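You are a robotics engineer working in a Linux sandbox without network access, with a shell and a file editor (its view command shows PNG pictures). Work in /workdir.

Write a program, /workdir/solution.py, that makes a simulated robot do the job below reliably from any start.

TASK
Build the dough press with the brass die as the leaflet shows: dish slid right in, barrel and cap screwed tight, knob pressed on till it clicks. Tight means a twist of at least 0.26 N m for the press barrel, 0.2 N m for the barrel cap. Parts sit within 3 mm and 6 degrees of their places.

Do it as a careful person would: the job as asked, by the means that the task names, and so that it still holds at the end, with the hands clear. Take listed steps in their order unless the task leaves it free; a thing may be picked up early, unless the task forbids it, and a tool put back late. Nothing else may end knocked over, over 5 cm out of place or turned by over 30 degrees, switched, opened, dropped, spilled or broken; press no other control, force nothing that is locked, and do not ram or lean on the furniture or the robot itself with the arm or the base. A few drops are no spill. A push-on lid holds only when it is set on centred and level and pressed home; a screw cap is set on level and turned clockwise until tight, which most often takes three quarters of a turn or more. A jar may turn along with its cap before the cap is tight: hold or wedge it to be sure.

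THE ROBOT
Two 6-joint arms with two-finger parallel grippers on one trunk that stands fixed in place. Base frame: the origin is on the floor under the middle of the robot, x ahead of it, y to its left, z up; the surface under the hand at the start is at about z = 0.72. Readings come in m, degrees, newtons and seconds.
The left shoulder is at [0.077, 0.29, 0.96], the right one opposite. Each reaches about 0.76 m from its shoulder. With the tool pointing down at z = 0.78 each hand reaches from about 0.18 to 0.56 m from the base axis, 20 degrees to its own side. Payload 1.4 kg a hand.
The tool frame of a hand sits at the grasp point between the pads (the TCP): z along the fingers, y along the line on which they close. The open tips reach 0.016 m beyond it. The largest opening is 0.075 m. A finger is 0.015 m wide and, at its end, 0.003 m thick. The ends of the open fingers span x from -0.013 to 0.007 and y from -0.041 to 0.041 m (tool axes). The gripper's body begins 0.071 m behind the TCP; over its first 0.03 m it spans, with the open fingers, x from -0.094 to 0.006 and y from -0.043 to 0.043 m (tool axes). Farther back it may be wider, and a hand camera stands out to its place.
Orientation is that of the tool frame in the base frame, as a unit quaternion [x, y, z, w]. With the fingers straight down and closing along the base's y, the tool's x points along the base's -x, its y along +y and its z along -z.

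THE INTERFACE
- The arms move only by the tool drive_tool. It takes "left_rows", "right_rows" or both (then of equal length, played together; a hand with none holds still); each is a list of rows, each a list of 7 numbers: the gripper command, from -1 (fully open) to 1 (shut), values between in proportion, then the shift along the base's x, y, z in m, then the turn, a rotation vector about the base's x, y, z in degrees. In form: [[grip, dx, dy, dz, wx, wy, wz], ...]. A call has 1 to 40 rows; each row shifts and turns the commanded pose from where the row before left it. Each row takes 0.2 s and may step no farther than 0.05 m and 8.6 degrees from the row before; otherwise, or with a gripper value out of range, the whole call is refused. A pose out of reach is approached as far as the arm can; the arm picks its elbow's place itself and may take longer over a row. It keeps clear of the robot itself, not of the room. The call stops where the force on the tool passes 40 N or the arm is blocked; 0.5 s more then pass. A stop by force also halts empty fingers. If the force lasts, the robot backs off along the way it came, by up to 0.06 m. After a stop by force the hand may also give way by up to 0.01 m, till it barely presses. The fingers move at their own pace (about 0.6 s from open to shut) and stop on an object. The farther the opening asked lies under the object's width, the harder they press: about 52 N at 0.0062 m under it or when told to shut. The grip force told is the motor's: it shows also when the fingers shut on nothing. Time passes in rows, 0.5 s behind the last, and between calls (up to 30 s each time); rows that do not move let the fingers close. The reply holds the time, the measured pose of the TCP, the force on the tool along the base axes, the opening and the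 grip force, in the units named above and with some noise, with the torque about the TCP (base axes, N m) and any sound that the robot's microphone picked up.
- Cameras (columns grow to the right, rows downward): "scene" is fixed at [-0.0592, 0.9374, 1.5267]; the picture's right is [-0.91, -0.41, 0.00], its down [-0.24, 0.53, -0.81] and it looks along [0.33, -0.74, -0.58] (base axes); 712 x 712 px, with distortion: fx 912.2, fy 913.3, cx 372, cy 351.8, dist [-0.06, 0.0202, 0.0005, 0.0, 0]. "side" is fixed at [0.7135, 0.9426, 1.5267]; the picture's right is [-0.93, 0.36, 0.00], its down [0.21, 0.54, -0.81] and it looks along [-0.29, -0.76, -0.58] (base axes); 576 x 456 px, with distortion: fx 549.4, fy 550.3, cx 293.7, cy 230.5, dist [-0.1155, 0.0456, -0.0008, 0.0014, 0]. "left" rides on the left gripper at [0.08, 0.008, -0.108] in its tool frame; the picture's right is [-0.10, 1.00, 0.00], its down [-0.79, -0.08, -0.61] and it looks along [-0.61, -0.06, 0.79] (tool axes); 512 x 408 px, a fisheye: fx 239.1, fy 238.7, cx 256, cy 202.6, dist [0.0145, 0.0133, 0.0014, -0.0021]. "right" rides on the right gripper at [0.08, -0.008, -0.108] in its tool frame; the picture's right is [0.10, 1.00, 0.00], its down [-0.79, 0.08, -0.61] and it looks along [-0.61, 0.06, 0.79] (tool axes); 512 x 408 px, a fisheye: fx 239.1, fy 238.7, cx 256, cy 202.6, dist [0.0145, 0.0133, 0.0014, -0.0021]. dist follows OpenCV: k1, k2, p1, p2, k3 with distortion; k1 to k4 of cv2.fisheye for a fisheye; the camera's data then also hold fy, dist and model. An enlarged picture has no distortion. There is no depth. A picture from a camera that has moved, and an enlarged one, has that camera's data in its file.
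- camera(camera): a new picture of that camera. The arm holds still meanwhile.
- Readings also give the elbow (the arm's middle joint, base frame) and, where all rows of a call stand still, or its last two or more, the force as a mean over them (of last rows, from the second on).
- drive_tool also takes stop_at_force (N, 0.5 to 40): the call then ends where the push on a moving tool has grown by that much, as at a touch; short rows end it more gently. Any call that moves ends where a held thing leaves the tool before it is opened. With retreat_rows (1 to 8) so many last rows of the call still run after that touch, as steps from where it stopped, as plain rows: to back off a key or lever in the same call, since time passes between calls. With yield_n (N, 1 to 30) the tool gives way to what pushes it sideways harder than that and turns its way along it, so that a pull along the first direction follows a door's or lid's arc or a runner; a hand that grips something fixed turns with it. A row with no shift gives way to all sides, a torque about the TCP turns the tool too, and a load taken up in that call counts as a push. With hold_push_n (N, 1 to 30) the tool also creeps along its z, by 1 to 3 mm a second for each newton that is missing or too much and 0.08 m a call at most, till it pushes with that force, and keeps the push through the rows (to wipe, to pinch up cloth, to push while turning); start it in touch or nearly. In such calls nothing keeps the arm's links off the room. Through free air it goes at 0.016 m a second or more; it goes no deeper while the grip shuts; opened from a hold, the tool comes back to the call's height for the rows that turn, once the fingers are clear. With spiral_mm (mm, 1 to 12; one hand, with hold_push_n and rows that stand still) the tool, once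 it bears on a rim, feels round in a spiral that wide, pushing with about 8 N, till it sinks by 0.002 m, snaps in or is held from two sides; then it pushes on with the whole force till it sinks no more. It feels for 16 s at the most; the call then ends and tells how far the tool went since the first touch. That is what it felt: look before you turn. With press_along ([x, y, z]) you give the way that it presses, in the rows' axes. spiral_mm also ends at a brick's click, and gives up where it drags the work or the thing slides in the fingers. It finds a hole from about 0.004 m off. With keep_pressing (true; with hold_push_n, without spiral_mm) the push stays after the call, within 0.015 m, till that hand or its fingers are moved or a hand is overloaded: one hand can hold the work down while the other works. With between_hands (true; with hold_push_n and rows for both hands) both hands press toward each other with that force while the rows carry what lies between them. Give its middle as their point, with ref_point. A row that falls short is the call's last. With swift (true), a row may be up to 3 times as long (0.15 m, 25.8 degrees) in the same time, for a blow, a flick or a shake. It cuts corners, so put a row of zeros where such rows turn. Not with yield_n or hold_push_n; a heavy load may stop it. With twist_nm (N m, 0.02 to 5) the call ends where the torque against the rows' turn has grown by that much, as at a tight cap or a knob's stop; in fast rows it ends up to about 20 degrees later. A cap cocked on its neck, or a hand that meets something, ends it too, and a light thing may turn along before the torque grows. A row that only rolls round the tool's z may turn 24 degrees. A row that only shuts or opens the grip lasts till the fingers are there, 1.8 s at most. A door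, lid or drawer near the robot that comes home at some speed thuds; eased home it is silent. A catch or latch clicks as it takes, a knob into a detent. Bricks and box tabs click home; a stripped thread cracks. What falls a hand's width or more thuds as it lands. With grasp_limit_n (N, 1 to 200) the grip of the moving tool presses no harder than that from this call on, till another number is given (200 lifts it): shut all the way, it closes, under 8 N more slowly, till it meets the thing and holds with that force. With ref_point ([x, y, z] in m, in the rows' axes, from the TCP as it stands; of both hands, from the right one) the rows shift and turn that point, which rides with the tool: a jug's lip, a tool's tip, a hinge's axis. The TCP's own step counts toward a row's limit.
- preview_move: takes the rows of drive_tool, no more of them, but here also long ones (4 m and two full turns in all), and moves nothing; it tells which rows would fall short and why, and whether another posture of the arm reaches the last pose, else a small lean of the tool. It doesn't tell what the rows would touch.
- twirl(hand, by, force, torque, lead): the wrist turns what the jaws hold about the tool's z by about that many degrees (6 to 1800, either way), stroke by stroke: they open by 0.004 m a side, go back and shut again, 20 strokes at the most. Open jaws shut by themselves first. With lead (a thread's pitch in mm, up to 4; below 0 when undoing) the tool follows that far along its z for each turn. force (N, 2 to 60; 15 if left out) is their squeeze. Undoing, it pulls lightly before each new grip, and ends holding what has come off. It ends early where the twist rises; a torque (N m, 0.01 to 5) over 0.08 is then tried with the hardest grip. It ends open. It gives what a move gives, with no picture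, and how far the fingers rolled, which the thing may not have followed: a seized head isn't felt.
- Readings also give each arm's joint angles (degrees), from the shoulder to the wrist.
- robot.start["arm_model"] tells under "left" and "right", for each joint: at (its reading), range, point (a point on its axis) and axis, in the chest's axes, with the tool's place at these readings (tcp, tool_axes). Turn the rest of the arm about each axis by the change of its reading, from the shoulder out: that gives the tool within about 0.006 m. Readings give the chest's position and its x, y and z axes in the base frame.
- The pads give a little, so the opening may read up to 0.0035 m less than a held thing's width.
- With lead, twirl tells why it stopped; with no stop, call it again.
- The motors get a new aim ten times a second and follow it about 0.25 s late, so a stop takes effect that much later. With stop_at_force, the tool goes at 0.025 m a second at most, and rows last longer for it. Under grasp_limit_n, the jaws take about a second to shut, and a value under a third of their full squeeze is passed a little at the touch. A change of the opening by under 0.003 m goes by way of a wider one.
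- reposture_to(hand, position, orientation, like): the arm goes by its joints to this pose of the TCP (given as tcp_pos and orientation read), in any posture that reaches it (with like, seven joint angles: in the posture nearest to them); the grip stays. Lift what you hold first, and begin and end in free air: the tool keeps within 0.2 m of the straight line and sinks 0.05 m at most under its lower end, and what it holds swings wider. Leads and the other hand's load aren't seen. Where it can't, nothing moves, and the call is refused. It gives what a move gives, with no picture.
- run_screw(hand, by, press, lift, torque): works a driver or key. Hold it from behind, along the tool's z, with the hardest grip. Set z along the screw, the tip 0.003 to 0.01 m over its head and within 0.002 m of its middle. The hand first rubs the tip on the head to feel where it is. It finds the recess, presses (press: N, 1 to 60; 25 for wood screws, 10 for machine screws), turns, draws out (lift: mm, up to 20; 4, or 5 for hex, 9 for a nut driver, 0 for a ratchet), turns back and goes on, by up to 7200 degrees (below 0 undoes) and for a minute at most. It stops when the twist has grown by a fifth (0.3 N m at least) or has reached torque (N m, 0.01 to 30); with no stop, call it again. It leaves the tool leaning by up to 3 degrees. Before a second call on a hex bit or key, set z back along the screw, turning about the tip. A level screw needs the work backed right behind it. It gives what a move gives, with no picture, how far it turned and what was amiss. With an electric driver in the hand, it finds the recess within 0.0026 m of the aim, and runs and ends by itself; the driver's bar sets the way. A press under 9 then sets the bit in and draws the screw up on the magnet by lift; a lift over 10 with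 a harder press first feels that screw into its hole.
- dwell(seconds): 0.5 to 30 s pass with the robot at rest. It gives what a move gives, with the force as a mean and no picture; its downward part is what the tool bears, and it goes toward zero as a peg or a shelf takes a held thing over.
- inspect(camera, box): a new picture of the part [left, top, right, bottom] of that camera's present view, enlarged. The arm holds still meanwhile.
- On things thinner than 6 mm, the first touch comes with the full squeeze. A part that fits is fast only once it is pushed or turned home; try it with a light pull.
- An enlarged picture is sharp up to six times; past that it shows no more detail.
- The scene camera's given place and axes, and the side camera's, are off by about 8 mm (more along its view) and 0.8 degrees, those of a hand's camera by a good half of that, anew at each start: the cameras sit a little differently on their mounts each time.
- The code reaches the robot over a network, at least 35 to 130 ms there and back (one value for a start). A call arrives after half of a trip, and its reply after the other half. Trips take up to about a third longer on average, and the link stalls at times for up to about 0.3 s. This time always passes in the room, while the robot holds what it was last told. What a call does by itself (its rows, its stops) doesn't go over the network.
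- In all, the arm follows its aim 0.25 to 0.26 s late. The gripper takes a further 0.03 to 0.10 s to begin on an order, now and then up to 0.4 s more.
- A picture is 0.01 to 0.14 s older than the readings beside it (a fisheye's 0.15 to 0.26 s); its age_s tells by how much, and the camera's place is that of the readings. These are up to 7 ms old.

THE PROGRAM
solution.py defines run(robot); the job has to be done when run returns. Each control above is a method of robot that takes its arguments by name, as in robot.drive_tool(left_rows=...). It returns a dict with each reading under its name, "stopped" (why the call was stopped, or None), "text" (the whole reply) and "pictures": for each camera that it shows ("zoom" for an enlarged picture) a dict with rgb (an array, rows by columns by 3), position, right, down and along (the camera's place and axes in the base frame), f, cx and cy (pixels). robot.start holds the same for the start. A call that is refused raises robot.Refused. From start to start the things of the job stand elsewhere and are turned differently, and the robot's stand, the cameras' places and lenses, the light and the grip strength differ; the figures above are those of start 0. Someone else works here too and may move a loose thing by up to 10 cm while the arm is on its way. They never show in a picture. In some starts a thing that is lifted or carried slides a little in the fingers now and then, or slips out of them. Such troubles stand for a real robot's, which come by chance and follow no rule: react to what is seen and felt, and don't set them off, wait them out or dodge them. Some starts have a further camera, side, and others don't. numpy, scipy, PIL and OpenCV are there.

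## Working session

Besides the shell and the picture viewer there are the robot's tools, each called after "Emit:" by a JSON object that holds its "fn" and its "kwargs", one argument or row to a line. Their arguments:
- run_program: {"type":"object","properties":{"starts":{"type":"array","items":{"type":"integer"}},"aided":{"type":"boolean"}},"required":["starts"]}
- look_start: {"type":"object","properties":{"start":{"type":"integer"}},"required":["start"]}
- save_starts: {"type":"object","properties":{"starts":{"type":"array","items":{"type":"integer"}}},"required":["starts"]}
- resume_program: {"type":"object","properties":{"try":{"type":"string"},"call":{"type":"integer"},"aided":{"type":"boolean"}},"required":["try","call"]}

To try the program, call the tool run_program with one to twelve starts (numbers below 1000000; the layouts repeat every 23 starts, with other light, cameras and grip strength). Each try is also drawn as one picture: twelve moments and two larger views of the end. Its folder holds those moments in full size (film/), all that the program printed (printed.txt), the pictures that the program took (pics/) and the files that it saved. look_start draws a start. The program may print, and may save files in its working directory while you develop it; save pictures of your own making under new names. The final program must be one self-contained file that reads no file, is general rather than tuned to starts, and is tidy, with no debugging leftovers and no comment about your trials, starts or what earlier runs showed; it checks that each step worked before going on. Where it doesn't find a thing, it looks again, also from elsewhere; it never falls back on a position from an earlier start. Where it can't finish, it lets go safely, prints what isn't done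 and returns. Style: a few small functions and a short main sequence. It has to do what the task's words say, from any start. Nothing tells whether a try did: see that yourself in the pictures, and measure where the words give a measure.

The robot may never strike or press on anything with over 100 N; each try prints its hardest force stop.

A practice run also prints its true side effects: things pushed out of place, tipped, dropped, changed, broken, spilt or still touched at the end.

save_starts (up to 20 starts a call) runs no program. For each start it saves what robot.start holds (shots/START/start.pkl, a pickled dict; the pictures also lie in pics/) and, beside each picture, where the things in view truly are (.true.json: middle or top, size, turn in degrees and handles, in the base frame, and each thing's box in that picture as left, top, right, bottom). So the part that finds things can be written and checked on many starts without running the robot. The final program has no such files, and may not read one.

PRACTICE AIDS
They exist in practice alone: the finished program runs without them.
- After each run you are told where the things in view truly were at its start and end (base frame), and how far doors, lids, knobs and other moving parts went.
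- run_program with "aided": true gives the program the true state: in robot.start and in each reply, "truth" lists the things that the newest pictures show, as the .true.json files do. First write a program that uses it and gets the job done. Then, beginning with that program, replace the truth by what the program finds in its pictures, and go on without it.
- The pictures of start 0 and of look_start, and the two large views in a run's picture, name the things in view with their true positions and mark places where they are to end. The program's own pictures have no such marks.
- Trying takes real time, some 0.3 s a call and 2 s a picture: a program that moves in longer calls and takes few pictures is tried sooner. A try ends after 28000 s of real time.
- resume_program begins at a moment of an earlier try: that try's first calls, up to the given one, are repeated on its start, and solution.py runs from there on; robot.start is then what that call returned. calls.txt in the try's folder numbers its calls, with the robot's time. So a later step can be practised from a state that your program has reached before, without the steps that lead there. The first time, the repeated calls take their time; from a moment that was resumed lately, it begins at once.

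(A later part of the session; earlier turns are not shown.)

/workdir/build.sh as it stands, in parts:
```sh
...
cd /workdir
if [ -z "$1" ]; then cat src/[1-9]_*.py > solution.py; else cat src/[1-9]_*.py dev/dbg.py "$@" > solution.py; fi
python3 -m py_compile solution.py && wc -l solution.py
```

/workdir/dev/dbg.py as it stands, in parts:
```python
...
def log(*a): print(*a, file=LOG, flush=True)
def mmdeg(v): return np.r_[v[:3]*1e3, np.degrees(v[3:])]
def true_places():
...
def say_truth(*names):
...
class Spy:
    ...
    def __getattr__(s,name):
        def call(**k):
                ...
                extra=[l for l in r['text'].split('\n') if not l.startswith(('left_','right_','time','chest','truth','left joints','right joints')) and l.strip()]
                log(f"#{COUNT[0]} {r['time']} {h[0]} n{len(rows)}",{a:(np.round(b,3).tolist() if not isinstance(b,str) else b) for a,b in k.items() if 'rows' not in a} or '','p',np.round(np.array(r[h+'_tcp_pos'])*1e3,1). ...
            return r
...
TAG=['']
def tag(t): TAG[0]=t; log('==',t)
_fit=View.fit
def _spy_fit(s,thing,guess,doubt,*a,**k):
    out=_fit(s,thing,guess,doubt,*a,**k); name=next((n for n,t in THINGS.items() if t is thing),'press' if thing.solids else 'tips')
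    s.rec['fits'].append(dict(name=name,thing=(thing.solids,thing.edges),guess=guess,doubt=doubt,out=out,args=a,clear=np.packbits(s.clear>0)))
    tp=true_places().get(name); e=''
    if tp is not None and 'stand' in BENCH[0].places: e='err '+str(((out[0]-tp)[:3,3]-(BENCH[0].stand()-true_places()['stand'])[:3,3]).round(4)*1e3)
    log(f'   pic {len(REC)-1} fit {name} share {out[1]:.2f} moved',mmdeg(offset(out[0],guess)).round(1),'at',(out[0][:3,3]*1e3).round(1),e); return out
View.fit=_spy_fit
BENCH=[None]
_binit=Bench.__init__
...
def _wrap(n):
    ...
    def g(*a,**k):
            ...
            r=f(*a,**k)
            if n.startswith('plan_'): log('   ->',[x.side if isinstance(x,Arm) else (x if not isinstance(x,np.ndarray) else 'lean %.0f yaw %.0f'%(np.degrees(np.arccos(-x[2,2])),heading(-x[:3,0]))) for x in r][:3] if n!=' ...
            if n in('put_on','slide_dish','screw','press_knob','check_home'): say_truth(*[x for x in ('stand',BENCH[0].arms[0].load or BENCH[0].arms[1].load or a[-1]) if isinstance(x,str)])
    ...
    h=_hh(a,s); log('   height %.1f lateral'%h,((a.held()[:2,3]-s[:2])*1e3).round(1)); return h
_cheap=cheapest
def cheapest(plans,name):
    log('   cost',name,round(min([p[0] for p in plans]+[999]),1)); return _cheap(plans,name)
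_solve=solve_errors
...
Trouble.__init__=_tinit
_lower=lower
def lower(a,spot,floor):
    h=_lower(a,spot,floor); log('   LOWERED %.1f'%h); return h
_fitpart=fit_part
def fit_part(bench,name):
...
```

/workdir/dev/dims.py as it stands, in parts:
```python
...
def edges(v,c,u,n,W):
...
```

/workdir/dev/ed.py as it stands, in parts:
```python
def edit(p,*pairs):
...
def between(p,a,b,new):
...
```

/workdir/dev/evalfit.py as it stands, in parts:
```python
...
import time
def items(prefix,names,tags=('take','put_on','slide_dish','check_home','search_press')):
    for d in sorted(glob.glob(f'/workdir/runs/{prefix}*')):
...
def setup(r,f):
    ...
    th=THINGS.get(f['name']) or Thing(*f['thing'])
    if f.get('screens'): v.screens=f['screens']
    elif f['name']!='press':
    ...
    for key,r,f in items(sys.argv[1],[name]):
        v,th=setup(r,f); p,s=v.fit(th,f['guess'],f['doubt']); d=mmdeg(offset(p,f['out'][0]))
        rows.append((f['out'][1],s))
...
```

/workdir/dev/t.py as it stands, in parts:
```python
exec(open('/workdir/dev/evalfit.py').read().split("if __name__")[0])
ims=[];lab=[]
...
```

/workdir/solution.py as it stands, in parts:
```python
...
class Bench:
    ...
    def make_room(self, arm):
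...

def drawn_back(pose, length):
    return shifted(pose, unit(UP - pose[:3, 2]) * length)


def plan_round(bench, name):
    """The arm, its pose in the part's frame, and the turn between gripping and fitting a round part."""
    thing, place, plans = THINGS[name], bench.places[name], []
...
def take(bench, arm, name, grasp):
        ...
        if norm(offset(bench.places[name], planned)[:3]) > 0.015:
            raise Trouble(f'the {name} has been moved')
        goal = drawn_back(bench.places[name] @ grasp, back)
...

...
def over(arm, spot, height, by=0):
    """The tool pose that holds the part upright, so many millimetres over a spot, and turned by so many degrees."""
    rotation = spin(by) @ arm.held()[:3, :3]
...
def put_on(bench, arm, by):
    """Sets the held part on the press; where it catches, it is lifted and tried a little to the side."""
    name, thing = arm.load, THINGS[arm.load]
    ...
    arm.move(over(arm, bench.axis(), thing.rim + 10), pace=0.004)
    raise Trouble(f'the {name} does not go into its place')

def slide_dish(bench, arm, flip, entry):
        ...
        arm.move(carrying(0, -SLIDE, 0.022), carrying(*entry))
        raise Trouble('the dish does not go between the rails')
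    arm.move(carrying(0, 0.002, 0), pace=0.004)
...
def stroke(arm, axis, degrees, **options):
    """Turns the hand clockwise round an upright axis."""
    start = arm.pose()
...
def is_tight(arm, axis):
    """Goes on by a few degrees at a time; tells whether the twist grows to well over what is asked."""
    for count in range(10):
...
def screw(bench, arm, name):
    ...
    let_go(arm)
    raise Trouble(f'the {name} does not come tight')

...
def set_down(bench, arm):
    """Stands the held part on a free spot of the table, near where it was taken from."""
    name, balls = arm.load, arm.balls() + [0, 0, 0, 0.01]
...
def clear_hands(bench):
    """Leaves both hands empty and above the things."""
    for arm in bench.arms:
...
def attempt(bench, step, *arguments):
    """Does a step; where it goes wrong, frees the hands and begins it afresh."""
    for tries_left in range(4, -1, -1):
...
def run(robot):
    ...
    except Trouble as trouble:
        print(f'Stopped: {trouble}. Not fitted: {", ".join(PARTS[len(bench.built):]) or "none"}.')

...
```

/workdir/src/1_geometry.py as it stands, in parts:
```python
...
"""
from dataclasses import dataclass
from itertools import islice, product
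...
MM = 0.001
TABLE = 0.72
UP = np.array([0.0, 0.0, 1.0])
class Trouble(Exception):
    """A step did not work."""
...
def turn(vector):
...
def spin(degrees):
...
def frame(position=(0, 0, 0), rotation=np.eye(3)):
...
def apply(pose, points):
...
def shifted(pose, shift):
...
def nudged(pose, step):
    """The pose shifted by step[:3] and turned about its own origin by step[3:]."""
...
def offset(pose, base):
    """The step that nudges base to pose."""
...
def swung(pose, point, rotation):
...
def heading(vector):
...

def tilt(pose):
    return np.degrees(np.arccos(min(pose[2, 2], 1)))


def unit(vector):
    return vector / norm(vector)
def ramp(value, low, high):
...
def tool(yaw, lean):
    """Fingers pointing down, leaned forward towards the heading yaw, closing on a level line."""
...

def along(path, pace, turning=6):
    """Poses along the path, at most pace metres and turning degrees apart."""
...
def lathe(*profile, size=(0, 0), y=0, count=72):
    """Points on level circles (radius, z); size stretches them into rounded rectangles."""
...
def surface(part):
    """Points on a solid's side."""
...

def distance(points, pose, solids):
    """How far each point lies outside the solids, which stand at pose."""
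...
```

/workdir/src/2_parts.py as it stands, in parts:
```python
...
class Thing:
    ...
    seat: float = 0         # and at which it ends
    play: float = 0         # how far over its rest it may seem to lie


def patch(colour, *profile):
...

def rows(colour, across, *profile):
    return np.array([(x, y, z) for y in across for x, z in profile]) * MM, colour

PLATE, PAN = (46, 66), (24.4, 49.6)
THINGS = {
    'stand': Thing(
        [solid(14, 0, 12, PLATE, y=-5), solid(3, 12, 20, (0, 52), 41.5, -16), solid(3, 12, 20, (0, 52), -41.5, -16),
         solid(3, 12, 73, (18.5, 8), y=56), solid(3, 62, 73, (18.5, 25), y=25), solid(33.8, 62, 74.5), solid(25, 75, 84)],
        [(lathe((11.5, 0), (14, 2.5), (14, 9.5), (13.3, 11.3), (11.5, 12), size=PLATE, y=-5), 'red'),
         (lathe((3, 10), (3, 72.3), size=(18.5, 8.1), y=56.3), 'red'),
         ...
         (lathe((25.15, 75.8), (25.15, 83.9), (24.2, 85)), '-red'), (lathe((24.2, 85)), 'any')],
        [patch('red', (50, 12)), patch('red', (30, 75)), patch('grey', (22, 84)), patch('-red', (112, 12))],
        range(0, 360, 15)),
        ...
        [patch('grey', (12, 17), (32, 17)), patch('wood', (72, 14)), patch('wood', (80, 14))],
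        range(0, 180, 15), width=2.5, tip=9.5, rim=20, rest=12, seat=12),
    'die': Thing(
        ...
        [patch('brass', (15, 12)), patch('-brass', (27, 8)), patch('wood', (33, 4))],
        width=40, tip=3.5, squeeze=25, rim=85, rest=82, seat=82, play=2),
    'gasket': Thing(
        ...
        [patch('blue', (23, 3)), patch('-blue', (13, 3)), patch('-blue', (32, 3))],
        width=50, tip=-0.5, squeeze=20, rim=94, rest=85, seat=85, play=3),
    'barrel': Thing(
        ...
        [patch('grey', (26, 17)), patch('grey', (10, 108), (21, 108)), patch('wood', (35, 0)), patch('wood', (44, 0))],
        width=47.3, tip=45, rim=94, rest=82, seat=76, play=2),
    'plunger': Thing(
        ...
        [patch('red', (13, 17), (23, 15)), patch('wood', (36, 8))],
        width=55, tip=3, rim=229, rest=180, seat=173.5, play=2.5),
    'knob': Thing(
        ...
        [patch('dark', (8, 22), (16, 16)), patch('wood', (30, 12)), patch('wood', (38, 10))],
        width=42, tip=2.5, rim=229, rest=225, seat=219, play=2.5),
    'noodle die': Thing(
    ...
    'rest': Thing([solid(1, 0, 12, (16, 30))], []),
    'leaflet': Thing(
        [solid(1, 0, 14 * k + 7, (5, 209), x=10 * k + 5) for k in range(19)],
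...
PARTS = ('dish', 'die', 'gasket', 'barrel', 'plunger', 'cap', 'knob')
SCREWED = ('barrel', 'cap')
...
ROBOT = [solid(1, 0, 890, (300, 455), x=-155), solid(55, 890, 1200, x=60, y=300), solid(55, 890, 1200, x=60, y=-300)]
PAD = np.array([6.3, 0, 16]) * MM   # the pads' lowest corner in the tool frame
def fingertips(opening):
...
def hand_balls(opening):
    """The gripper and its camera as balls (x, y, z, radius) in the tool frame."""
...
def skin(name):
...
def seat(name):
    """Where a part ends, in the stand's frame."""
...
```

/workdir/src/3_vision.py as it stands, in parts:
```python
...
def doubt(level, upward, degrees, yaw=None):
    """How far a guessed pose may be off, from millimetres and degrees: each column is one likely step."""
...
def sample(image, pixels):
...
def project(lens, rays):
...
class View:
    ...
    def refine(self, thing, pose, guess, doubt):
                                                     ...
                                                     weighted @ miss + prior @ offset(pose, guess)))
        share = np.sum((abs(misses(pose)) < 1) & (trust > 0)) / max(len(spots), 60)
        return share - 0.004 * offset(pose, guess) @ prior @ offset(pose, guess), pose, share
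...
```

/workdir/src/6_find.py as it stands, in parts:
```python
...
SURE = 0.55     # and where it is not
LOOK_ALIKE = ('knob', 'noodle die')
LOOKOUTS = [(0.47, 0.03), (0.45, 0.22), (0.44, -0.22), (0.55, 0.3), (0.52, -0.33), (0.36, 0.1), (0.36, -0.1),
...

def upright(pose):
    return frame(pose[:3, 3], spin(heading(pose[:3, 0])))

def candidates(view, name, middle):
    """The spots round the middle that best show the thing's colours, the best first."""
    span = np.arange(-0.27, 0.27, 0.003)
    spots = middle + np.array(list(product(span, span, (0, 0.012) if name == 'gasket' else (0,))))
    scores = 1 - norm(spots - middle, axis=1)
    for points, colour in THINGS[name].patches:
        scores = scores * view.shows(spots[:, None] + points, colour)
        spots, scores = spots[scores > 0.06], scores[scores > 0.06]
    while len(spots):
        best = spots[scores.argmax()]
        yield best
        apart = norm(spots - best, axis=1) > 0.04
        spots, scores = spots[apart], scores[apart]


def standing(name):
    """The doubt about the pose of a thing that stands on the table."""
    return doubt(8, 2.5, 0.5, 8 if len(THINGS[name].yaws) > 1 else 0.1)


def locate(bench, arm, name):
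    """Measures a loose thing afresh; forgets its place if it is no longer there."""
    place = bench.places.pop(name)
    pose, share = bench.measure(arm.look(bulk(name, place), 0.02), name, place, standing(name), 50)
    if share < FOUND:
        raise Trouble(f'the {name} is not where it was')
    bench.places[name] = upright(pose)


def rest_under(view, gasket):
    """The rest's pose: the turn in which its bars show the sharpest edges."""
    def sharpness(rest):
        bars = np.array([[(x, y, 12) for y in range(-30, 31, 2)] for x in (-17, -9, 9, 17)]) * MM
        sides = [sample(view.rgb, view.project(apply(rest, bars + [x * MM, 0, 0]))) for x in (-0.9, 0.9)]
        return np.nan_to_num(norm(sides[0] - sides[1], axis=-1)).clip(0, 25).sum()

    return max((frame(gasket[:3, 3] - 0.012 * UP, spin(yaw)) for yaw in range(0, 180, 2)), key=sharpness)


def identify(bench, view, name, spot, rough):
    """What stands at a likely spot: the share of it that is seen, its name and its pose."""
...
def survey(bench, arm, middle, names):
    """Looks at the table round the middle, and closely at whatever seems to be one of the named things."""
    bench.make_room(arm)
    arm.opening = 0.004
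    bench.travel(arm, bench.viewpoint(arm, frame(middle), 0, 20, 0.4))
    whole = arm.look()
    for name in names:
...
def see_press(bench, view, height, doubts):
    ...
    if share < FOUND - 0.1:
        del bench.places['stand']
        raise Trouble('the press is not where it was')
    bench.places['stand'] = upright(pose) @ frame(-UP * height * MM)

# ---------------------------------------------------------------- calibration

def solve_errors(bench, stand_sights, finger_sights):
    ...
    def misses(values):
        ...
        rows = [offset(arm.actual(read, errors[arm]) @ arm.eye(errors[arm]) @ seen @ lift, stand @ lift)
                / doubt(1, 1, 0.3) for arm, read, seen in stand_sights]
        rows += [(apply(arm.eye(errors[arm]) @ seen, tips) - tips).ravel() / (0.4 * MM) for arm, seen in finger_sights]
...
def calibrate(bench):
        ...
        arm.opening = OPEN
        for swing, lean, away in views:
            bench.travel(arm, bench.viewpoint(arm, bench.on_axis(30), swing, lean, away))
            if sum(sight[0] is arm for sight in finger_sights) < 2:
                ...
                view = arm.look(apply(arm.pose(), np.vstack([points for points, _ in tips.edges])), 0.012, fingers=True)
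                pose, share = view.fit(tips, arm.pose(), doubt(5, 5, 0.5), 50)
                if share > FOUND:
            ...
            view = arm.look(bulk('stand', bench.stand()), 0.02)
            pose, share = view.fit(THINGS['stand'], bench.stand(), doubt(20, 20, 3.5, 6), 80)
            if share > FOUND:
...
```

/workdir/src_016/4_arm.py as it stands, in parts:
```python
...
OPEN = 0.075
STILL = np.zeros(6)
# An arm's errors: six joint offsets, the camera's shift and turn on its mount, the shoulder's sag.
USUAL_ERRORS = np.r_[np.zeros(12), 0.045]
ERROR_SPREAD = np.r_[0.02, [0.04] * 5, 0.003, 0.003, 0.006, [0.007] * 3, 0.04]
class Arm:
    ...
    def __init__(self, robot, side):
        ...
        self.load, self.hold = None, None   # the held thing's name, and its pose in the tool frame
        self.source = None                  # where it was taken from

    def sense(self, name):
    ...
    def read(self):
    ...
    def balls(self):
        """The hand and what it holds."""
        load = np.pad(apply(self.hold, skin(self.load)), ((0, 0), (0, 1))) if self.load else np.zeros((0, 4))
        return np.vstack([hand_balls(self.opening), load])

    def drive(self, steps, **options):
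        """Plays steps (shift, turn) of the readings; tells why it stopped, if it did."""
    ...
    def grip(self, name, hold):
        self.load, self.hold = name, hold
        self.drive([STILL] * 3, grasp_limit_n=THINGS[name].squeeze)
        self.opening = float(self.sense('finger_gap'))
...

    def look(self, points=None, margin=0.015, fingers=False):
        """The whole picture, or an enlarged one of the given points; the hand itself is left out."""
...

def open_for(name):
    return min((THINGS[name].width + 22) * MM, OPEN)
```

```bash
cd /workdir && cat > /tmp/w.py <<'E'
exec(open('/workdir/dev/ed.py').read())
# ---- parts
between('src/2_parts.py',"    'leaflet': Thing(","}\nPARTS","")
between('src/2_parts.py',"def rows(colour","PLATE, PAN","")
edit('src/2_parts.py',
("    play: float = 0         # how far over its rest it may seem to lie\n",
 "    play: float = 2.5       # how far over its rest it may be let go\n\n    @property\n    def top(self):\n        return max(part[2] + part[5] for part in self.solids) / MM\n"),
("patch('grey', (22, 84)), patch('-red', (112, 12))","patch('-red', (22, 84)), patch('-red', (112, 12))"),
("width=2.5, tip=9.5, rim=20, rest=12, seat=12)","width=2.5, tip=10.5, rim=20, rest=12, seat=12, play=4)"),
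("width=40, tip=3.5, squeeze=25, rim=85, rest=82, seat=82, play=2)","width=40, tip=5, squeeze=25, rim=85, rest=82, seat=82, play=2)"),
("rim=94, rest=85, seat=85, play=3)","rim=94, rest=85, seat=85, play=5.5)"),
("rim=94, rest=82, seat=76, play=2)","rim=94, rest=82, seat=76)"),
("seat=173.5, play=2.5)","seat=173.5)"),("seat=219, play=2.5)","seat=219)"),
)
# ---- vision
edit('src/3_vision.py',
("share = np.sum((abs(misses(pose)) < 1) & (trust > 0)) / max(len(spots), 60)","share = np.sum((abs(misses(pose)) < 1) * ramp(trust, 0, 0.45)) / max(len(spots), 60)"))
# ---- arm
between('src/4_arm.py',"    def drive(self","    def look(self",'''    def sliding(self, scale):
        """The doubt about the held part's pose: it may slide and swing between the pads, but hardly across them."""
        axes, lever = self.pose()[:3, :3].T, self.held()[:3, 3] - self.pose()[:3, 3]
        shifts = axes * np.c_[[4 * scale, 0.7, 4 * scale]] * MM
        turns = axes * np.radians(np.c_[[1, 4 * scale, 1]])
        return np.block([[shifts, 0 * shifts], [np.cross(turns, lever), turns]]).T

    def drive(self, steps, **options):
        """Plays steps (shift, turn) of the readings; tells why it stopped, if it did."""
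        grip = 1 if self.load else 1 - 2 * self.opening / OPEN
        rows = [[float(value) for value in (grip, *step[:3], *np.degrees(step[3:]))] for step in steps]
        for first in range(0, len(rows), 40):
            self.state = self.robot.drive_tool(**{f'{self.side}_rows': rows[first:first + 40]}, **options)
            if self.state['stopped']:
                break
        return self.state['stopped']

    def follow(self, poses, **options):
        """Plays the steps from each of the poses to the next."""
        aims = [self.reading(pose) for pose in poses]
        return self.drive([offset(aim, last) for last, aim in zip(aims, aims[1:])] + [STILL] * 2, **options)

    def move(self, *path, pace=0.008):
        return self.follow(along([self.pose(), *path], pace))

    def shift(self, shift):
        return self.move(shifted(self.pose(), shift))

    def settle(self, goal, within=0.7, tries=7):
        """Takes up what the soft joints fall short by; with a load, it is the load's place that counts."""
        hold = self.hold if self.load else frame()
        for _ in range(tries):
            miss = offset(goal @ hold, self.pose() @ hold)
            miss[3:] *= np.degrees(norm(miss[3:])) > 1.2
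            if norm(miss[:3]) < within * MM and not miss[3:].any():
                break
            self.move(nudged(self.pose() @ hold, 0.7 * miss) @ inv(hold))

    def step_towards(self, end, way):
        """Takes the held part a short step along a line; tells how many millimetres it is short of the line's end."""
        aside = np.cross(way, np.cross(end - self.held()[:3, 3], way))
        if self.shift(STEP * MM * way + 0.7 * aside * (norm(aside) > 0.4 * MM)):
            raise Trouble(f'the {self.side} hand has met something')
        return (end - self.held()[:3, 3]) @ way / MM

    def feel(self, end, way=-UP):
        """Goes on along a line till the held part is stopped, and eases off; tells how far it is short of the end."""
        short = [self.step_towards(end, way) for _ in range(4)]
        while short[-4] - short[-1] > 1.5 and short[-1] > -10:
            short.append(self.step_towards(end, way))
        self.shift(-way * MM * max(3 * STEP - short[-4] + short[-1], 0))
        self.check_grip()
        return short[-1]

    def spread(self, opening):
        self.opening, self.load = min(opening, OPEN), None
        self.drive([STILL] * 2)

    def grip(self, name, hold):
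        self.load, self.hold = name, hold
        self.drive([STILL] * 3, grasp_limit_n=THINGS[name].squeeze)
        self.opening = float(self.sense('finger_gap'))
        self.check_grip()

    def check_grip(self):
        name, gap = self.load, self.sense('finger_gap') / MM
        if not max(THINGS[name].width - 4, 0.4) < gap < THINGS[name].width + 1.5:
            self.let_go()
            raise Trouble(f'the {name} is not between the fingers')

    def let_go(self):
        """Opens the fingers and draws them back till they are over the part."""
        thing = THINGS[self.load]
        self.spread(max(self.sense('finger_gap'), thing.width * MM) + 0.014)
        self.move(drawn_back(self.pose(), max(thing.top - thing.tip + 30, 50) * MM))

''')
edit('src/4_arm.py',("STILL = np.zeros(6)\n","STILL = np.zeros(6)\nSTEP = 4    # millimetres at a time, when feeling the way\n"),
('''        """The hand and what it holds."""
        load = np.pad(apply(self.hold, skin(self.load)), ((0, 0), (0, 1))) if self.load else np.zeros((0, 4))
        return np.vstack([hand_balls(self.opening), load])
''','''        """The hand and what it holds, also where that would hang had it slid down."""
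        if not self.load:
            return hand_balls(self.opening)
        thing, points = THINGS[self.load], skin(self.load)
        slid = points[points[:, 2] < 3 * MM] - UP * (thing.top - thing.tip) * MM
        return np.vstack([hand_balls(self.opening), as_balls(self.hold, np.vstack([points, slid]))])
'''))
between('src/4_arm.py',"\n\ndef open_for",None,"\n")
edit('src/1_geometry.py',("def along(path",'''def drawn_back(pose, length):
    """The tool pose moved back, half way between along the fingers and straight up."""
    return shifted(pose, unit(UP - pose[:3, 2]) * length)


def along(path'''),
("def distance(points",'''def as_balls(pose, points):
    return np.pad(apply(pose, points), ((0, 0), (0, 1)))


def distance(points'''))
E
python3 /tmp/w.py
cat > src/5_bench.py <<'E'
# ---------------------------------------------------------------- the bench: where things are, and ways round them

OVERHEAD = TABLE + 0.13     # a height that clears loose things whose places are not known


class Bench:
    def __init__(self, robot):
        self.arms = [Arm(robot, 'left'), Arm(robot, 'right')]
        self.places = {}        # name: last known pose, of all that is not yet part of the press
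        self.unsure = set()     # things that may no longer be there
        self.built = []
        self.floor = OVERHEAD   # the hands stay above this

    def knows(self, name):
        return name in self.places and name not in self.unsure

    def note(self, name, pose):
        self.places[name] = frame(pose[:3, 3], spin(heading(pose[:3, 0])))
        self.unsure.discard(name)

    def lose(self, name):
        self.unsure.add(name)
        return Trouble(f'the {name} is not where it was')

    def stand(self):
        return self.places['stand']

    def on_axis(self, height):
        """The upright pose on the press's axis, so many millimetres over the table."""
        return self.stand() @ frame(UP * height * MM)

    def axis(self):
        return self.stand()[:3, 3]

    def home(self, name):
        return self.stand() @ frame(seat(name))

    def at_press(self, pose):
        return norm(pose[:2, 3] - self.axis()[:2]) < 0.06

    def press(self, height=0):
        """The press as built so far, as one thing about a point of its axis; only fast parts lend outlines."""
        shifts = {name: seat(name) - UP * height * MM for name in ('stand', *self.built)}
        return Thing([part + np.r_[shift, 0, 0, 0, 0] for name, shift in shifts.items() for part in THINGS[name].solids],
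                     [(points + shift, colour) for name, shift in shifts.items() if name in ('stand', *SCREWED)
                      for points, colour in THINGS[name].edges])

    def measure(self, view, name, doubts, *guesses):
        """Fits the press, or a part that the press may hide in places."""
        view.screens = [] if name == 'stand' else [(self.stand(), self.press().solids)]
        return view.fit(self.press() if name == 'stand' else THINGS[name], doubts, *guesses)

    def gaps(self, poses, balls, skip=()):
        """For each tool pose (rows) the balls' gap to the table, the shelf, the robot and each thing (columns)."""
        points = np.array([apply(pose, balls[:, :3]) for pose in poses])
        edge = self.stand()[0, 3] + 0.14 if 'stand' in self.places else 0.47
        shelf = np.maximum(edge - points[..., 0], TABLE + 0.27 - points[..., 2])
        things = {**self.places, **{name: self.home(name) for name in self.built}}
        gaps = [points[..., 2] - self.floor + 0.012, shelf, distance(points, np.eye(4), ROBOT)]
        gaps += [distance(points, pose, THINGS[name].solids) for name, pose in things.items() if name not in skip]
        return (np.array(gaps) - balls[:, 3]).min(2).T

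    def risk(self, arm, poses, balls, skip=()):
        """A cost that grows as the balls come near things, or the arm near its limits."""
        slack = min(arm.slack(pose) for pose in poses)
        if slack < 0:
            return 100 - 100 * slack
        gaps = self.gaps(poses, balls, skip).min(0)
        return np.sum(((0.012 - gaps).clip(0) / 0.008) ** 3) + (max(0.04 - slack, 0) / 0.017) ** 2

    def way(self, arm, goal):
        """A short path to the goal that keeps clear of everything; near its ends it may come as close as they do."""
        start, balls = arm.pose(), arm.balls()
        ends = self.gaps([start, goal], balls, [arm.load])

        def cost(path):
            poses = along([start, *path], 0.02, 10)
            spots, gaps = np.array([pose[:3, 3] for pose in poses]), self.gaps(poses, balls, [arm.load])
            wanted = np.minimum(*(end_gaps + 0.2 * norm(spots - end[:3, 3], axis=1)[:, None]
                                  for end_gaps, end in zip(ends, (start, goal))))
            near, nearer = (max((wanted.clip(None, gap) - gaps).max(), 0) for gap in (0.03, 0.008))
            beyond = max(-min(arm.slack(pose) for pose in poses[::2]), 0)
            return (near / 0.012) ** 2 + (nearer / 0.003) ** 2 + (beyond / 0.01) ** 2 + len(poses) / 10

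        paths = [[raised(arm, start, height, first), raised(arm, goal, height, last), goal]
                 for height in (0, 0.1, 0.14, 0.18, 0.22, 0.26, 0.3, 0.34) for first, last in product((0, 0.07), repeat=2)
                 if height == 0 or TABLE + height > min(start[2, 3], goal[2, 3])]
        return cheapest([(cost(path), *path) for path in paths], 'goal')

    def travel(self, arm, goal):
        stopped = arm.move(*self.way(arm, goal), pace=0.03)
        if arm.load:
            arm.check_grip()
        if stopped or norm(offset(arm.pose(), goal)[:3]) > 0.04:
            raise Trouble(f'the {arm.side} hand did not get to its goal')

    def park(self, arm):
        goal = frame([0.29, 1.3 * arm.base[1], TABLE + 0.25], tool(0, 15))
        if norm(offset(arm.pose(), goal)[:3]) > 0.04:
            self.travel(arm, goal)

    def reach(self, arm, goal, opening=OPEN):
        """Takes an empty hand to the goal, with the other one out of the way."""
        self.park(self.arms[arm is self.arms[0]])
        arm.opening = min(opening, OPEN)
        self.travel(arm, goal)

    def viewpoint(self, arm, target, swing, lean, away):
        """A safe tool pose, leaning about as asked, whose camera sees the target over the fingertips."""
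        def pose(lean):
            rotation = tool(arm.bearing(target) + swing, lean)
            return frame(target[:3, 3] - rotation @ (away * unit(np.array([-0.3, 0, 1])) + arm.mount[:3, 3]), rotation)

        return pose(min(range(-10, 61, 5), key=lambda trial: ((trial - lean) / 20) ** 2
                        + self.risk(arm, [pose(trial)], hand_balls(OPEN))))


def raised(arm, pose, height, back):
    """The pose lifted to a height over the table, and drawn towards the shoulder till it is within reach."""
    inward = unit((arm.base - pose[:3, 3]) * [1, 1, 0])
    pose = shifted(pose, UP * max(TABLE + height - pose[2, 3], 0) + inward * back)
    for _ in range(8):
        if arm.slack(pose) > 0 or norm((pose[:3, 3] - arm.base)[:2]) < 0.3:
            break
        pose = shifted(pose, inward * 0.012)
    return pose


def cheapest(plans, name):
    cost, *plan = min(plans, key=lambda plan: plan[0], default=[np.inf])
    if cost > 60:
        raise Trouble(f'no hand can get at the {name}')
    return plan


# ---------------------------------------------------------------- choosing grips

SLIDE = 0.025   # how far the dish is slid between the rails
OVER_RAILS = 0.02


def gripping(name, place, yaw, lean):
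    """The tool pose that grips a part standing at the place."""
    thing, rotation = THINGS[name], tool(yaw, lean)
    behind = spin(yaw)[:, 0] * (7 if thing.tip > 20 else 3.5) * MM
    return frame(place[:3, 3] + UP * thing.tip * MM - behind - rotation @ PAD, rotation)


def hover(name):
    """The height at which a part is brought over the press: it would clear it even if it had slid down."""
    return THINGS[name].rim + THINGS[name].top - THINGS[name].tip + 15


def effort(arm, place, lean):
    return (lean / 25) ** 2 + (norm((place[:3, 3] - arm.base)[:2]) / 0.4) ** 2


def plan_round(bench, name):
    """The arm, its pose in the part's frame, and the turn between gripping and fitting a round part."""
    thing, place, plans = THINGS[name], bench.places[name], []
    both = np.vstack([hand_balls(min((thing.width + 22) * MM, OPEN)), hand_balls(thing.width * MM)[:16]])
    narrow = hand_balls((thing.width + 8) * MM)
    for arm, lean in product(bench.arms, range(20, 61, 5)):
        def pick_cost(yaw):
            pose = gripping(name, place, yaw, lean)
            return bench.risk(arm, [drawn_back(pose, back) for back in (0, 0.025, 0.05)], both, [name])

        def fit_cost(yaw):
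            poses = [gripping(name, bench.on_axis(height), yaw, lean) for height in (thing.seat, hover(name))]
            return bench.risk(arm, poses, narrow, [name])

        costs, yaws = zip(*(min((cost(arm.bearing(spot) + swing) + (swing / 70) ** 2, arm.bearing(spot) + swing)
                                for swing in range(-80, 81, 10))
                            for cost, spot in ((pick_cost, place), (fit_cost, bench.stand()))))
        grasp = inv(place) @ gripping(name, place, yaws[0], lean)
        plans.append((sum(costs) + effort(arm, place, lean), arm, grasp, yaws[1] - yaws[0]))
    return cheapest(plans, name)


def plan_dish(bench):
    """The arm, its pose in the dish's frame, and the dish's way from beside the stand to over the rails."""
    place, home, plans = bench.places['dish'], bench.home('dish'), []
    walls = [((side * 36.3, y), facing) for side in (-1, 1) for y in (-44, -30) for facing in (90, -90)]
    walls += [((x, -61.3), facing) for x in (-15, 0, 15) for facing in (0, 180)]
    entries = [(0, -0.095, OVER_RAILS), (0.088, -SLIDE, OVER_RAILS), (-0.088, -SLIDE, OVER_RAILS)]
    for arm, ((x, y), facing), lean in product(bench.arms, walls, range(5, 46, 5)):
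        grasp = gripping('dish', frame([x * MM, y * MM, 0]), facing, lean)
        slide = [home @ frame([0, -back, 0]) @ grasp for back in (0, SLIDE)]
        cost = bench.risk(arm, slide, hand_balls(0.012), ['dish']) + effort(arm, place, 2 * max(lean - 20, 0))
        if cost > 100:
            continue
        loaded = np.vstack([hand_balls(0.003), as_balls(inv(grasp), skin('dish'))])

        def entry_cost(entry):
            poses = [home @ frame(spot) @ grasp for spot in (entry, (0, -SLIDE, OVER_RAILS))]
            towards_leaflet = max(home[0, :3] @ entry, 0)
            return bench.risk(arm, poses, loaded, ['dish']) + 3 * abs(entry[0]) + 100 * towards_leaflet

        entering, entry = min((entry_cost(entry), entry) for entry in entries)
        for flip in (frame(), frame(rotation=spin(180))):
            poses = [drawn_back(place @ flip @ grasp, back) for back in (0, 0.05)]
            plans.append((cost + entering + bench.risk(arm, poses, hand_balls(0.025), ['dish']),
                          arm, flip @ grasp, (flip, entry)))
    return cheapest(plans, 'dish')


def plan_strokes(bench, name):
    """The arm, the lean, and the widest run of yaws in which the hand can go round a part on the press."""
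    plans, balls = [], hand_balls((THINGS[name].width + 16) * MM)
    for arm, lean in product(bench.arms, range(20, 61, 5)):
        yaws = arm.bearing(bench.stand()) + np.arange(50, -51, -10)
        risks = [bench.risk(arm, [gripping(name, bench.home(name), yaw, lean)], balls, [name]) for yaw in yaws]
        plans += [(max(risks[first:last + 1]) + effort(arm, bench.stand(), lean) + 25 / (last - first),
                   arm, lean, yaws[first], yaws[last]) for last in range(len(yaws)) for first in range(last - 1)]
    return cheapest(plans, name)


E
cat > /tmp/w2.py <<'E'
exec(open('/workdir/dev/ed.py').read())
between('src/6_find.py',"def upright(pose)","# ---------------------------------------------------------------- calibration",'''def candidates(view, name, middle):
    """The spots round the middle that best show the thing's colours, the best first."""
    span = np.arange(-0.27, 0.27, 0.003)
    spots = middle + np.array(list(product(span, span, [RAISED if name == 'gasket' else 0])))
    scores = 1 - norm(spots - middle, axis=1)
    for points, colour in THINGS[name].patches:
        scores = scores * view.shows(spots[:, None] + points, colour)
        spots, scores = spots[scores > 0.06], scores[scores > 0.06]
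    while len(spots):
        best = spots[scores.argmax()]
        yield best
        apart = norm(spots - best, axis=1) > 0.04
        spots, scores = spots[apart], scores[apart]


def standing(name):
    """The doubt about the pose of a thing that stands on the table."""
    return doubt(8, 2.5, 0.5, 8 if len(THINGS[name].yaws) > 1 else 0.1)


def locate(bench, arm, name):
    """Measures a loose thing afresh."""
    place = bench.places[name]
    pose, share = bench.measure(arm.look(bulk(name, place), 0.02), name, standing(name), place)
    if share < FOUND:
        raise bench.lose(name)
    bench.note(name, pose)


def rest_under(view, gasket):
    """The rest's pose: the turn in which its bars show the sharpest edges."""
    def sharpness(rest):
        bars = np.array([[(x, y, 12) for y in range(-30, 31, 2)] for x in (-17, -9, 9, 17)]) * MM
        sides = [sample(view.rgb, view.project(apply(rest, bars + [x * MM, 0, 0]))) for x in (-0.9, 0.9)]
        return np.nan_to_num(norm(sides[0] - sides[1], axis=-1)).clip(0, 25).sum()

    return max((frame(gasket[:3, 3] - RAISED * UP, spin(yaw)) for yaw in range(0, 180, 2)), key=sharpness)


def identify(bench, arm, name, spot):
    """Looks closely at a likely spot, and notes what stands there."""
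    view = arm.look(np.vstack([bulk(name, frame(spot, spin(yaw))) for yaw in THINGS[name].yaws]), 0.02)
    doubts = standing(name) if arm.calibrated else doubt(25, 25, 3.5, 10)
    ray = (spot - view.pose[:3, 3]) / (spot[2] - view.pose[2, 3])
    spots = [spot + ray * (TABLE + height - spot[2]) for height in (0, RAISED)] if name in bench.places else [spot]
    guesses = [frame(spot, spin(yaw)) for spot in spots for yaw in THINGS[name].yaws]
    pose, share, name = max(((*bench.measure(view, other, doubts, *guesses), other)
                             for other in (LOOK_ALIKE if name in LOOK_ALIKE else [name])), key=lambda fit: fit[1])
    if len(guesses) > 2:
        pose, share = bench.measure(view, name, doubts, pose)
    if share > SURE and not bench.knows(name):
        pose[2, 3] = min((spot[2] for spot in spots), key=lambda height: abs(height - pose[2, 3]))
        bench.note(name, pose)
        if name == 'gasket' and pose[2, 3] > TABLE:
            bench.note('rest', rest_under(view, pose))


def survey(bench, middle, names):
    """Looks at the table round the middle, and closely at whatever seems to be one of the named things."""
    arm = bench.arms[int(middle[1] < 0)]
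    bench.reach(arm, bench.viewpoint(arm, frame(middle), 0, 20, 0.4), 0.004)
    whole = arm.look()
    for name in names:
        free = (spot for spot in candidates(whole, name, middle)
                if all(distance(spot + 0.005 * UP, pose, THINGS[other].solids) > 0.01
                       for other, pose in bench.places.items() if bench.knows(other) and other != 'rest'))
        for spot in islice(free, 2):
            if not bench.knows(name):
                identify(bench, arm, name, spot)


def search(bench, needed, also=()):
    """Surveys where the needed things last were, then from one lookout after another, till they are found."""
    for x, y in [bench.places[name][:2, 3] for name in needed if name in bench.unsure] + LOOKOUTS:
        missing = [name for name in needed if not bench.knows(name)]
        if missing:
            bench.floor = max(OVERHEAD, TABLE + bench.press().top * MM * ('stand' in missing) + 0.02)
            survey(bench, np.array([x, y, TABLE]), [*missing, *also])
    for name in needed:
        if not bench.knows(name):
            raise Trouble(f'the {name} cannot be found')


def see_press(bench, view, name, pose, doubts):
    """Corrects the stand's place from a view of the press with a part, at the pose, on or over it."""
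    for part in THINGS[name].solids:
        view.cover(apply(pose, surface(part)))
    height, view.screens = min(THINGS[name].rest, THINGS['cap'].rest), []
    origin, share = view.fit(bench.press(height), doubts, bench.on_axis(height))
    if share < FOUND - 0.1:
        raise bench.lose('stand')
    bench.note('stand', origin)
    bench.note('stand', bench.on_axis(-height))


def line_up(bench, arm, doubts):
    """Measures the held part, and the press under it, in one picture; looks wider if the part has slid."""
    name, ring = arm.load, apply(bench.on_axis(min(THINGS[arm.load].rim, 186)), lathe((30, 0)))
    for scale, margin in ((1, 0.006), (5, 0.04)):
        lower_end = skin(name)[skin(name)[:, 2] < 0.03]
        view = arm.look(np.vstack([apply(arm.held(), lower_end), ring]), margin)
        pose, share = bench.measure(view, name, arm.sliding(scale), arm.held())
        if share > SURE:
            arm.hold = inv(arm.pose()) @ pose
            return see_press(bench, view, name, pose, doubts)
    raise Trouble(f'the {name} does not sit in the fingers as it should')


def over_seat(bench, arm, name):
    """How many millimetres over its seat a part lies on the press; infinite if it is askew or not there."""
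    thing, top = THINGS[name], frame(UP * THINGS[name].top * MM)
    guess = shifted(bench.home(name), UP * (thing.rest - thing.seat) / 2 * MM)
    view = arm.look(np.vstack([bulk(name, guess), apply(bench.on_axis(min(thing.seat, 75)), lathe((35, 0)))]), 0.01)
    pose, share = bench.measure(view, name, doubt(4, 5, 3, 3 if name == 'dish' else 0.1), guess)
    if share < SURE:
        bench.unsure.add(name)
        return np.inf
    bench.note(name, pose)
    see_press(bench, view, name, pose, doubt(4, 4, 1, 2))
    x, y, z = offset(pose @ top, bench.home(name) @ top)[:3] / MM
    askew = offset(pose, bench.home(name))[3:] * [1, 1, name == 'dish']
    return z if np.hypot(x, y) < 2.7 and np.degrees(norm(askew)) < 5 else np.inf


''')
edit('src/6_find.py',("LOOK_ALIKE =","RAISED = 0.012  # the height of the gasket's rest\nLOOK_ALIKE ="),
("/ doubt(1, 1, 0.3) for","/ doubt(1, 1, 0.3).diagonal() for"),
("""        bench.make_room(arm)
        arm.opening = OPEN
        for swing, lean, away in views:
            bench.travel(arm, bench.viewpoint(arm, bench.on_axis(30), swing, lean, away))""",
"""        for swing, lean, away in views:
            bench.reach(arm, bench.viewpoint(arm, bench.on_axis(30), swing, lean, away))"""),
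("view.fit(tips, arm.pose(), doubt(5, 5, 0.5), 50)","view.fit(tips, doubt(5, 5, 0.5), arm.pose())"),
("view.fit(THINGS['stand'], bench.stand(), doubt(20, 20, 3.5, 6), 80)","view.fit(THINGS['stand'], doubt(20, 20, 3.5, 6), bench.stand())"),
("""            del bench.places['stand']
""","""            bench.unsure.add('stand')
"""))
E
python3 /tmp/w2.py
cat > src/7_steps.py <<'E'
# ---------------------------------------------------------------- the steps

# Where a part is tried on the press, one after the other: millimetres ahead of the hand and across.
TRIES = [(0, 0), (0, 0), (-1, 0), (1, 0), (0, 1), (0, -1), (-2, 0), (2, 0), (-1.5, 1.5), (1.5, -1.5), (-1.5, -1.5),
         (1.5, 1.5), (-3, 0), (3, 0)]


def take(bench, arm, name, grasp):
    """Grips a part with the tool at grasp in the part's frame, and lifts it free."""
    thing, planned = THINGS[name], bench.places[name]
    bench.reach(arm, drawn_back(planned @ grasp, max(thing.top - thing.tip + 20, 50) * MM), (thing.width + 22) * MM)
    for back in (0.015, 0):
        locate(bench, arm, name)
        if norm(offset(bench.places[name], planned)[:3]) > 0.015:
            raise Trouble(f'the {name} has been moved')
        goal = drawn_back(bench.places[name] @ grasp, back)
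        arm.move(goal)
        arm.settle(goal, 1.5 if back else 0.7)
    bench.unsure.add(name)
    arm.grip(name, inv(grasp))
    arm.shift(UP * (30 + bench.at_press(planned) * max(thing.rim - thing.seat - 10, 0)) * MM)
    arm.check_grip()


def over(arm, spot, height, by=0):
    """The tool pose that holds the part upright, so many millimetres over a spot, and turned by so many degrees."""
    rotation = spin(by) @ arm.held()[:3, :3]
    return frame(spot + UP * height * MM, turn(np.cross(rotation[:, 2], UP)) @ rotation) @ inv(arm.hold)


def put_on(bench, arm, by):
    """Sets the held part on the press; where it catches, it is lifted and tried a little to the side."""
    name, thing = arm.load, THINGS[arm.load]
    bench.travel(arm, over(arm, bench.axis(), hover(name), by))
    line_up(bench, arm, doubt(6, 3, 1, 4))
    arm.way_out = [arm.pose()]
    arm.move(over(arm, bench.axis(), thing.rim + 8))
    arm.settle(over(arm, bench.axis(), thing.rim + 6), 1.5)
    line_up(bench, arm, doubt(2, 2, 1, 2))
    height = thing.rim + 1
    for ahead, across in TRIES:
        spot = bench.axis() + spin(heading(-arm.pose()[:3, 0])) @ [ahead * MM, across * MM, 0]
        arm.settle(over(arm, spot, height + 3), 0.6)
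        height = thing.rest + arm.feel(spot + UP * thing.rest * MM)
        if height < thing.rest + thing.play:
            return
    raise Trouble(f'the {name} does not go into its place')


def slide_dish(bench, arm, flip, entry):
    """Carries the dish in under the ring, lowers it between the rails and slides it to the stop."""
    def carrying(*spot):
        return bench.home('dish') @ frame(spot) @ inv(arm.hold)

    arm.hold = arm.hold @ flip
    bench.travel(arm, carrying(*entry))
    line_up(bench, arm, doubt(6, 3, 1, 4))
    arm.settle(carrying(*entry), 2.5)
    arm.way_out = [carrying(0, -SLIDE, OVER_RAILS), carrying(*entry)]
    arm.move(arm.way_out[0])
    for aside in np.array([0, 0, 2.5, -2.5, 5, -5]) * MM:
        arm.settle(carrying(0, -SLIDE, 0.014), 1.5)
        line_up(bench, arm, doubt(2, 2, 1, 2))
        arm.settle(carrying(aside, -SLIDE, 0.012))
        if arm.feel(apply(bench.home('dish'), np.array([aside, -SLIDE, 0]))) < THINGS['dish'].play:
            return arm.feel(np.r_[bench.home('dish')[:2, 3], arm.held()[2, 3]], bench.stand()[:3, 1])
    raise Trouble('the dish does not go between the rails')


def place(bench, name):
    """Fetches a part and lays it in its place; returns the arm that did it."""
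    search(bench, [name])
    bench.floor = TABLE
    arm, grasp, plan = plan_dish(bench) if name == 'dish' else plan_round(bench, name)
    take(bench, arm, name, grasp)
    if name == 'dish':
        slide_dish(bench, arm, *plan)
    else:
        put_on(bench, arm, plan)
    arm.let_go()
    return arm


def stroke(arm, axis, degrees, **options):
    """Turns the hand clockwise round an upright axis."""
    start = arm.pose()
    turns = np.linspace(0, -degrees, int(np.ceil(degrees / 5)) + 1)
    return arm.follow([swung(start, axis, spin(angle)) for angle in turns], **options)


def is_tight(arm, axis):
    """Goes on by a few degrees at a time; tells whether the twist grows to well over what is asked."""
    for count in range(10):
        stroke(arm, axis, 2.5)
        twist = arm.sense('wrist_torque')[2]
        if twist > 0.5 or (twist < 0.15 and count > 2):
            break
    return twist > 0.5


def screw(bench, arm, name, height, lean, first, last):
    """Turns a part on the press clockwise, stroke by stroke, till it is tight."""
    thing = THINGS[name]
    for _ in range(1800 // int(first - last)):
        arm.settle(gripping(name, bench.on_axis(height), first, lean), 1, 4)
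        arm.grip(name, inv(arm.pose()) @ bench.on_axis(height))
        if stroke(arm, bench.axis(), first - last, twist_nm=0.25) and is_tight(arm, bench.axis()):
            return arm.let_go()
        height = max(height - (first - last) / 180, thing.seat)
        arm.spread((thing.width + 16) * MM)
        now = first - (first - heading(-arm.pose()[:3, 0]) + 180) % 360 + 180
        arm.move(*(gripping(name, bench.on_axis(height), yaw, lean) for yaw in np.linspace(now, first, 7)), pace=0.012)
    raise Trouble(f'the {name} does not come tight')


def press_home(bench, arm):
    """Presses the gripped knob harder and harder, keeping it on the axis, till it clicks."""
    end, strain = bench.home('knob')[:3, 3], 0
    while strain < 80 and 'click' not in arm.state['text']:
        before = (arm.held()[2, 3] - end[2]) / MM
        strain += STEP - before + arm.step_towards(end, -UP)
    arm.shift(UP * strain * MM)


def fasten(bench, name):
    """Screws or presses a part that lies loose on the press; returns the arm that did it."""
    thing, (arm, lean, first, last) = THINGS[name], plan_strokes(bench, name)
    first = first if name in SCREWED else (first + last) / 2
    above = max(thing.top - thing.tip + 20, 50) * MM
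    bench.reach(arm, drawn_back(gripping(name, bench.on_axis(thing.rest), first, lean), above), (thing.width + 16) * MM)
    height = thing.seat + over_seat(bench, arm, name)
    if height > thing.rest + thing.play:
        raise Trouble(f'the {name} does not lie ready')
    goal = gripping(name, bench.on_axis(height), first, lean)
    arm.move(goal)
    if name in SCREWED:
        screw(bench, arm, name, height, lean, first, last)
    else:
        arm.settle(goal)
        arm.grip(name, inv(arm.pose()) @ bench.on_axis(height))
        press_home(bench, arm)
        arm.let_go()
    return arm


def lies_ready(bench, name):
    """Whether an earlier attempt has left the part in its place, if only loosely."""
    if bench.knows(name) and not bench.at_press(bench.places[name]):
        return False
    thing, arm = THINGS[name], min(bench.arms, key=lambda arm: norm(arm.base - bench.axis()))
    bench.reach(arm, bench.viewpoint(arm, bench.on_axis(thing.rest), 0, 20, 0.24))
    return over_seat(bench, arm, name) < thing.rest - thing.seat + 2.5


def fit_part(bench, name):
    thing = THINGS[name]
    search(bench, ['stand'])
    if not lies_ready(bench, name) and over_seat(bench, place(bench, name), name) > thing.rest - thing.seat + 2.5:
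        raise Trouble(f'the {name} does not lie in its place')
    bench.floor = TABLE
    if thing.rest > thing.seat and over_seat(bench, fasten(bench, name), name) > 2.5:
        raise Trouble(f'the {name} is not home')
    del bench.places[name]
    bench.built.append(name)


def prepare(bench):
    search(bench, ['stand'])
    if not all(arm.calibrated for arm in bench.arms):
        calibrate(bench)
    search(bench, PARTS, ['noodle die'])


# ---------------------------------------------------------------- when a step has not worked

def set_down(bench, arm):
    """Stands the held part on a free spot of the table, near where it was taken from."""
    name, source = arm.load, bench.places[arm.load]
    height, back = hover(name) - THINGS[name].rim, heading(source[:3, 0]) - heading(arm.held()[:3, 0])
    spots = [np.r_[source[:2, 3] + shift, TABLE] for shift in product((0, -0.04, -0.08), np.arange(-0.2, 0.21, 0.04))]
    balls = np.vstack([hand_balls(arm.opening + 0.014), as_balls(arm.hold, skin(name))]) + [0, 0, 0, 0.005]
    spot, by = cheapest([(bench.risk(arm, [over(arm, spot, 12, by)], balls, [name]) + 20 * norm(spot - source[:3, 3]),
                          spot, by) for spot in spots for by in (0, back)], 'table')
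    bench.travel(arm, over(arm, spot, height, by))
    arm.feel(spot)
    bench.note(name, frame(np.r_[arm.held()[:2, 3], TABLE], arm.held()[:3, :3]))


def clear_hands(bench):
    """Leaves both hands empty and above the things."""
    for arm in bench.arms:
        if arm.load and arm.way_out:
            arm.move(*arm.way_out)
        if arm.load and arm.load in bench.unsure:
            with suppress(Trouble):
                set_down(bench, arm)
        if arm.load and arm.load in bench.unsure:
            with suppress(Trouble):
                arm.feel(np.r_[arm.held()[:2, 3], TABLE])
        if arm.load:
            arm.let_go()
        if arm.pose()[2, 3] < TABLE + 0.2 or bench.built and bench.at_press(arm.pose()):
            arm.move(raised(arm, drawn_back(arm.pose(), 0.04), 0.2, 0))


def attempt(bench, step, *arguments):
    """Does a step; where it goes wrong, frees the hands and begins it afresh."""
    for tries_left in range(5, -1, -1):
        try:
            return step(bench, *arguments)
        except Trouble:
            clear_hands(bench)
            if not tries_left:
                raise


def run(robot):
    bench = Bench(robot)
    try:
        attempt(bench, prepare)
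        for name in PARTS:
            attempt(bench, fit_part, name)
        for arm in bench.arms:
            attempt(bench, Bench.park, arm)
    except Trouble as trouble:
        print(f'Stopped: {trouble}. Not fitted: {", ".join(PARTS[len(bench.built):]) or "none"}.')


E
cat > /tmp/w3.py <<'E'
exec(open('/workdir/dev/ed.py').read())
edit('src/1_geometry.py',("from dataclasses","from contextlib import suppress\nfrom dataclasses"),
('''def tilt(pose):
    return np.degrees(np.arccos(min(pose[2, 2], 1)))


''',''))
edit('src/4_arm.py',("        self.source = None                  # where it was taken from\n","        self.way_out = []                   # the poses that would take it back out of the press\n"),
("        self.load, self.hold = name, hold\n","        self.load, self.hold, self.way_out = name, hold, []\n"))
between('dev/dbg.py',"_fit=View.fit","BENCH=[None]",'''_fit=View.fit
def _spy_fit(s,thing,doubt,*g):
    out=_fit(s,thing,doubt,*g); name=next((n for n,t in THINGS.items() if t is thing),'press' if thing.solids else 'tips'); guess=min(g,key=lambda x:norm(offset(x,out[0])*[30,30,30,1,1,1]))
    s.rec['fits'].append(dict(name=name,thing=(thing.solids,thing.edges) if name not in THINGS else None,guess=guess,guesses=g,doubt=doubt,out=out,screens=list(s.screens),clear=np.packbits(s.clear>0)))
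    tp=true_places().get(name); e=''
    if tp is not None and 'stand' in BENCH[0].places and 'stand' in TRUTH: e='err '+str(((out[0]-tp)[:3,3]-(BENCH[0].stand()-true_places()['stand'])[:3,3]).round(4)*1e3)
    log(f'   pic {len(REC)-1} fit {name} share {out[1]:.2f} moved',mmdeg(offset(out[0],guess)).round(1),'at',(out[0][:3,3]*1e3).round(1),e); return out
View.fit=_spy_fit
''')
between('dev/dbg.py',"            if n.startswith('plan_')","_cheap=cheapest",'''            if n.startswith('plan_'): log('   ->',[x.side if isinstance(x,Arm) else (round(float(x)) if not isinstance(x,np.ndarray) else 'lean %.0f yaw %.0f'%(np.degrees(np.arccos(-x[2,2])),heading(-x[:3,0]))) for x in r] if n!='plan_dish' else (r[0].side,(r[1][:3,3]*1e3).round(),'lean %.0f'%np.degrees(np.arccos(-r[1][2,2])),r[2][1]))
            if n=='over_seat': log('   -> %.1f'%r)
            if n in('put_on','slide_dish','screw','press_home'): say_truth(*[x for x in ('stand',BENCH[0].arms[0].load or BENCH[0].arms[1].load or a[2]) if isinstance(x,str)])
            return r
        finally: TAG[0]=old
    globals()[n]=g
for _n in 'survey lies_ready calibrate take put_on slide_dish screw fasten press_home over_seat plan_round plan_dish plan_strokes clear_hands set_down'.split():
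    if _n!='lies_ready': _wrap(_n)
_st=Arm.step_towards
def _spy_st(a,end,way):
    h=_st(a,end,way); log('   height %.1f lateral'%h,(np.cross(way,np.cross(a.held()[:3,3]-end,way))*1e3).round(1)); return h
Arm.step_towards=_spy_st
_feel=Arm.feel
def _spy_feel(a,*x):
    h=_feel(a,*x); log('   LOWERED %.1f'%h); return h
Arm.feel=_spy_feel
_lu=line_up
def line_up(bench,arm,d):
    h=arm.hold; _lu(bench,arm,d); m=mmdeg(offset(arm.hold,h))
    if norm(m[:3])>4 or norm(m[3:])>4: log('   SLID',arm.load,m.round())
''')
edit('dev/dbg.py',("    log('   cost',name,round(min([p[0] for p in plans]+[999]),1)); return _cheap(plans,name)",
"    c=round(min([p[0] for p in plans]+[999]),1)\n    if name!='goal' or c>8: log('   cost',name,c)\n    return _cheap(plans,name)"),
('''_lower=lower
def lower(a,spot,floor):
    h=_lower(a,spot,floor); log('   LOWERED %.1f'%h); return h
''',''))
edit('dev/evalfit.py',("v.fit(th,f['guess'],f['doubt'])","v.fit(th,f['doubt'],*f['guesses'])"),("'check_home','search_press'","'over_seat'"),
("    if f.get('screens'): v.screens=f['screens']","    if 'screens' in f: v.screens=f['screens']"))
E
python3 /tmp/w3.py; echo '@guarded
def run(robot): _run(robot)' > dev/full.py; ./build.sh dev/full.py; python3 -m pyflakes solution.py 2>/dev/null | head
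```

```text
1366 solution.py
```

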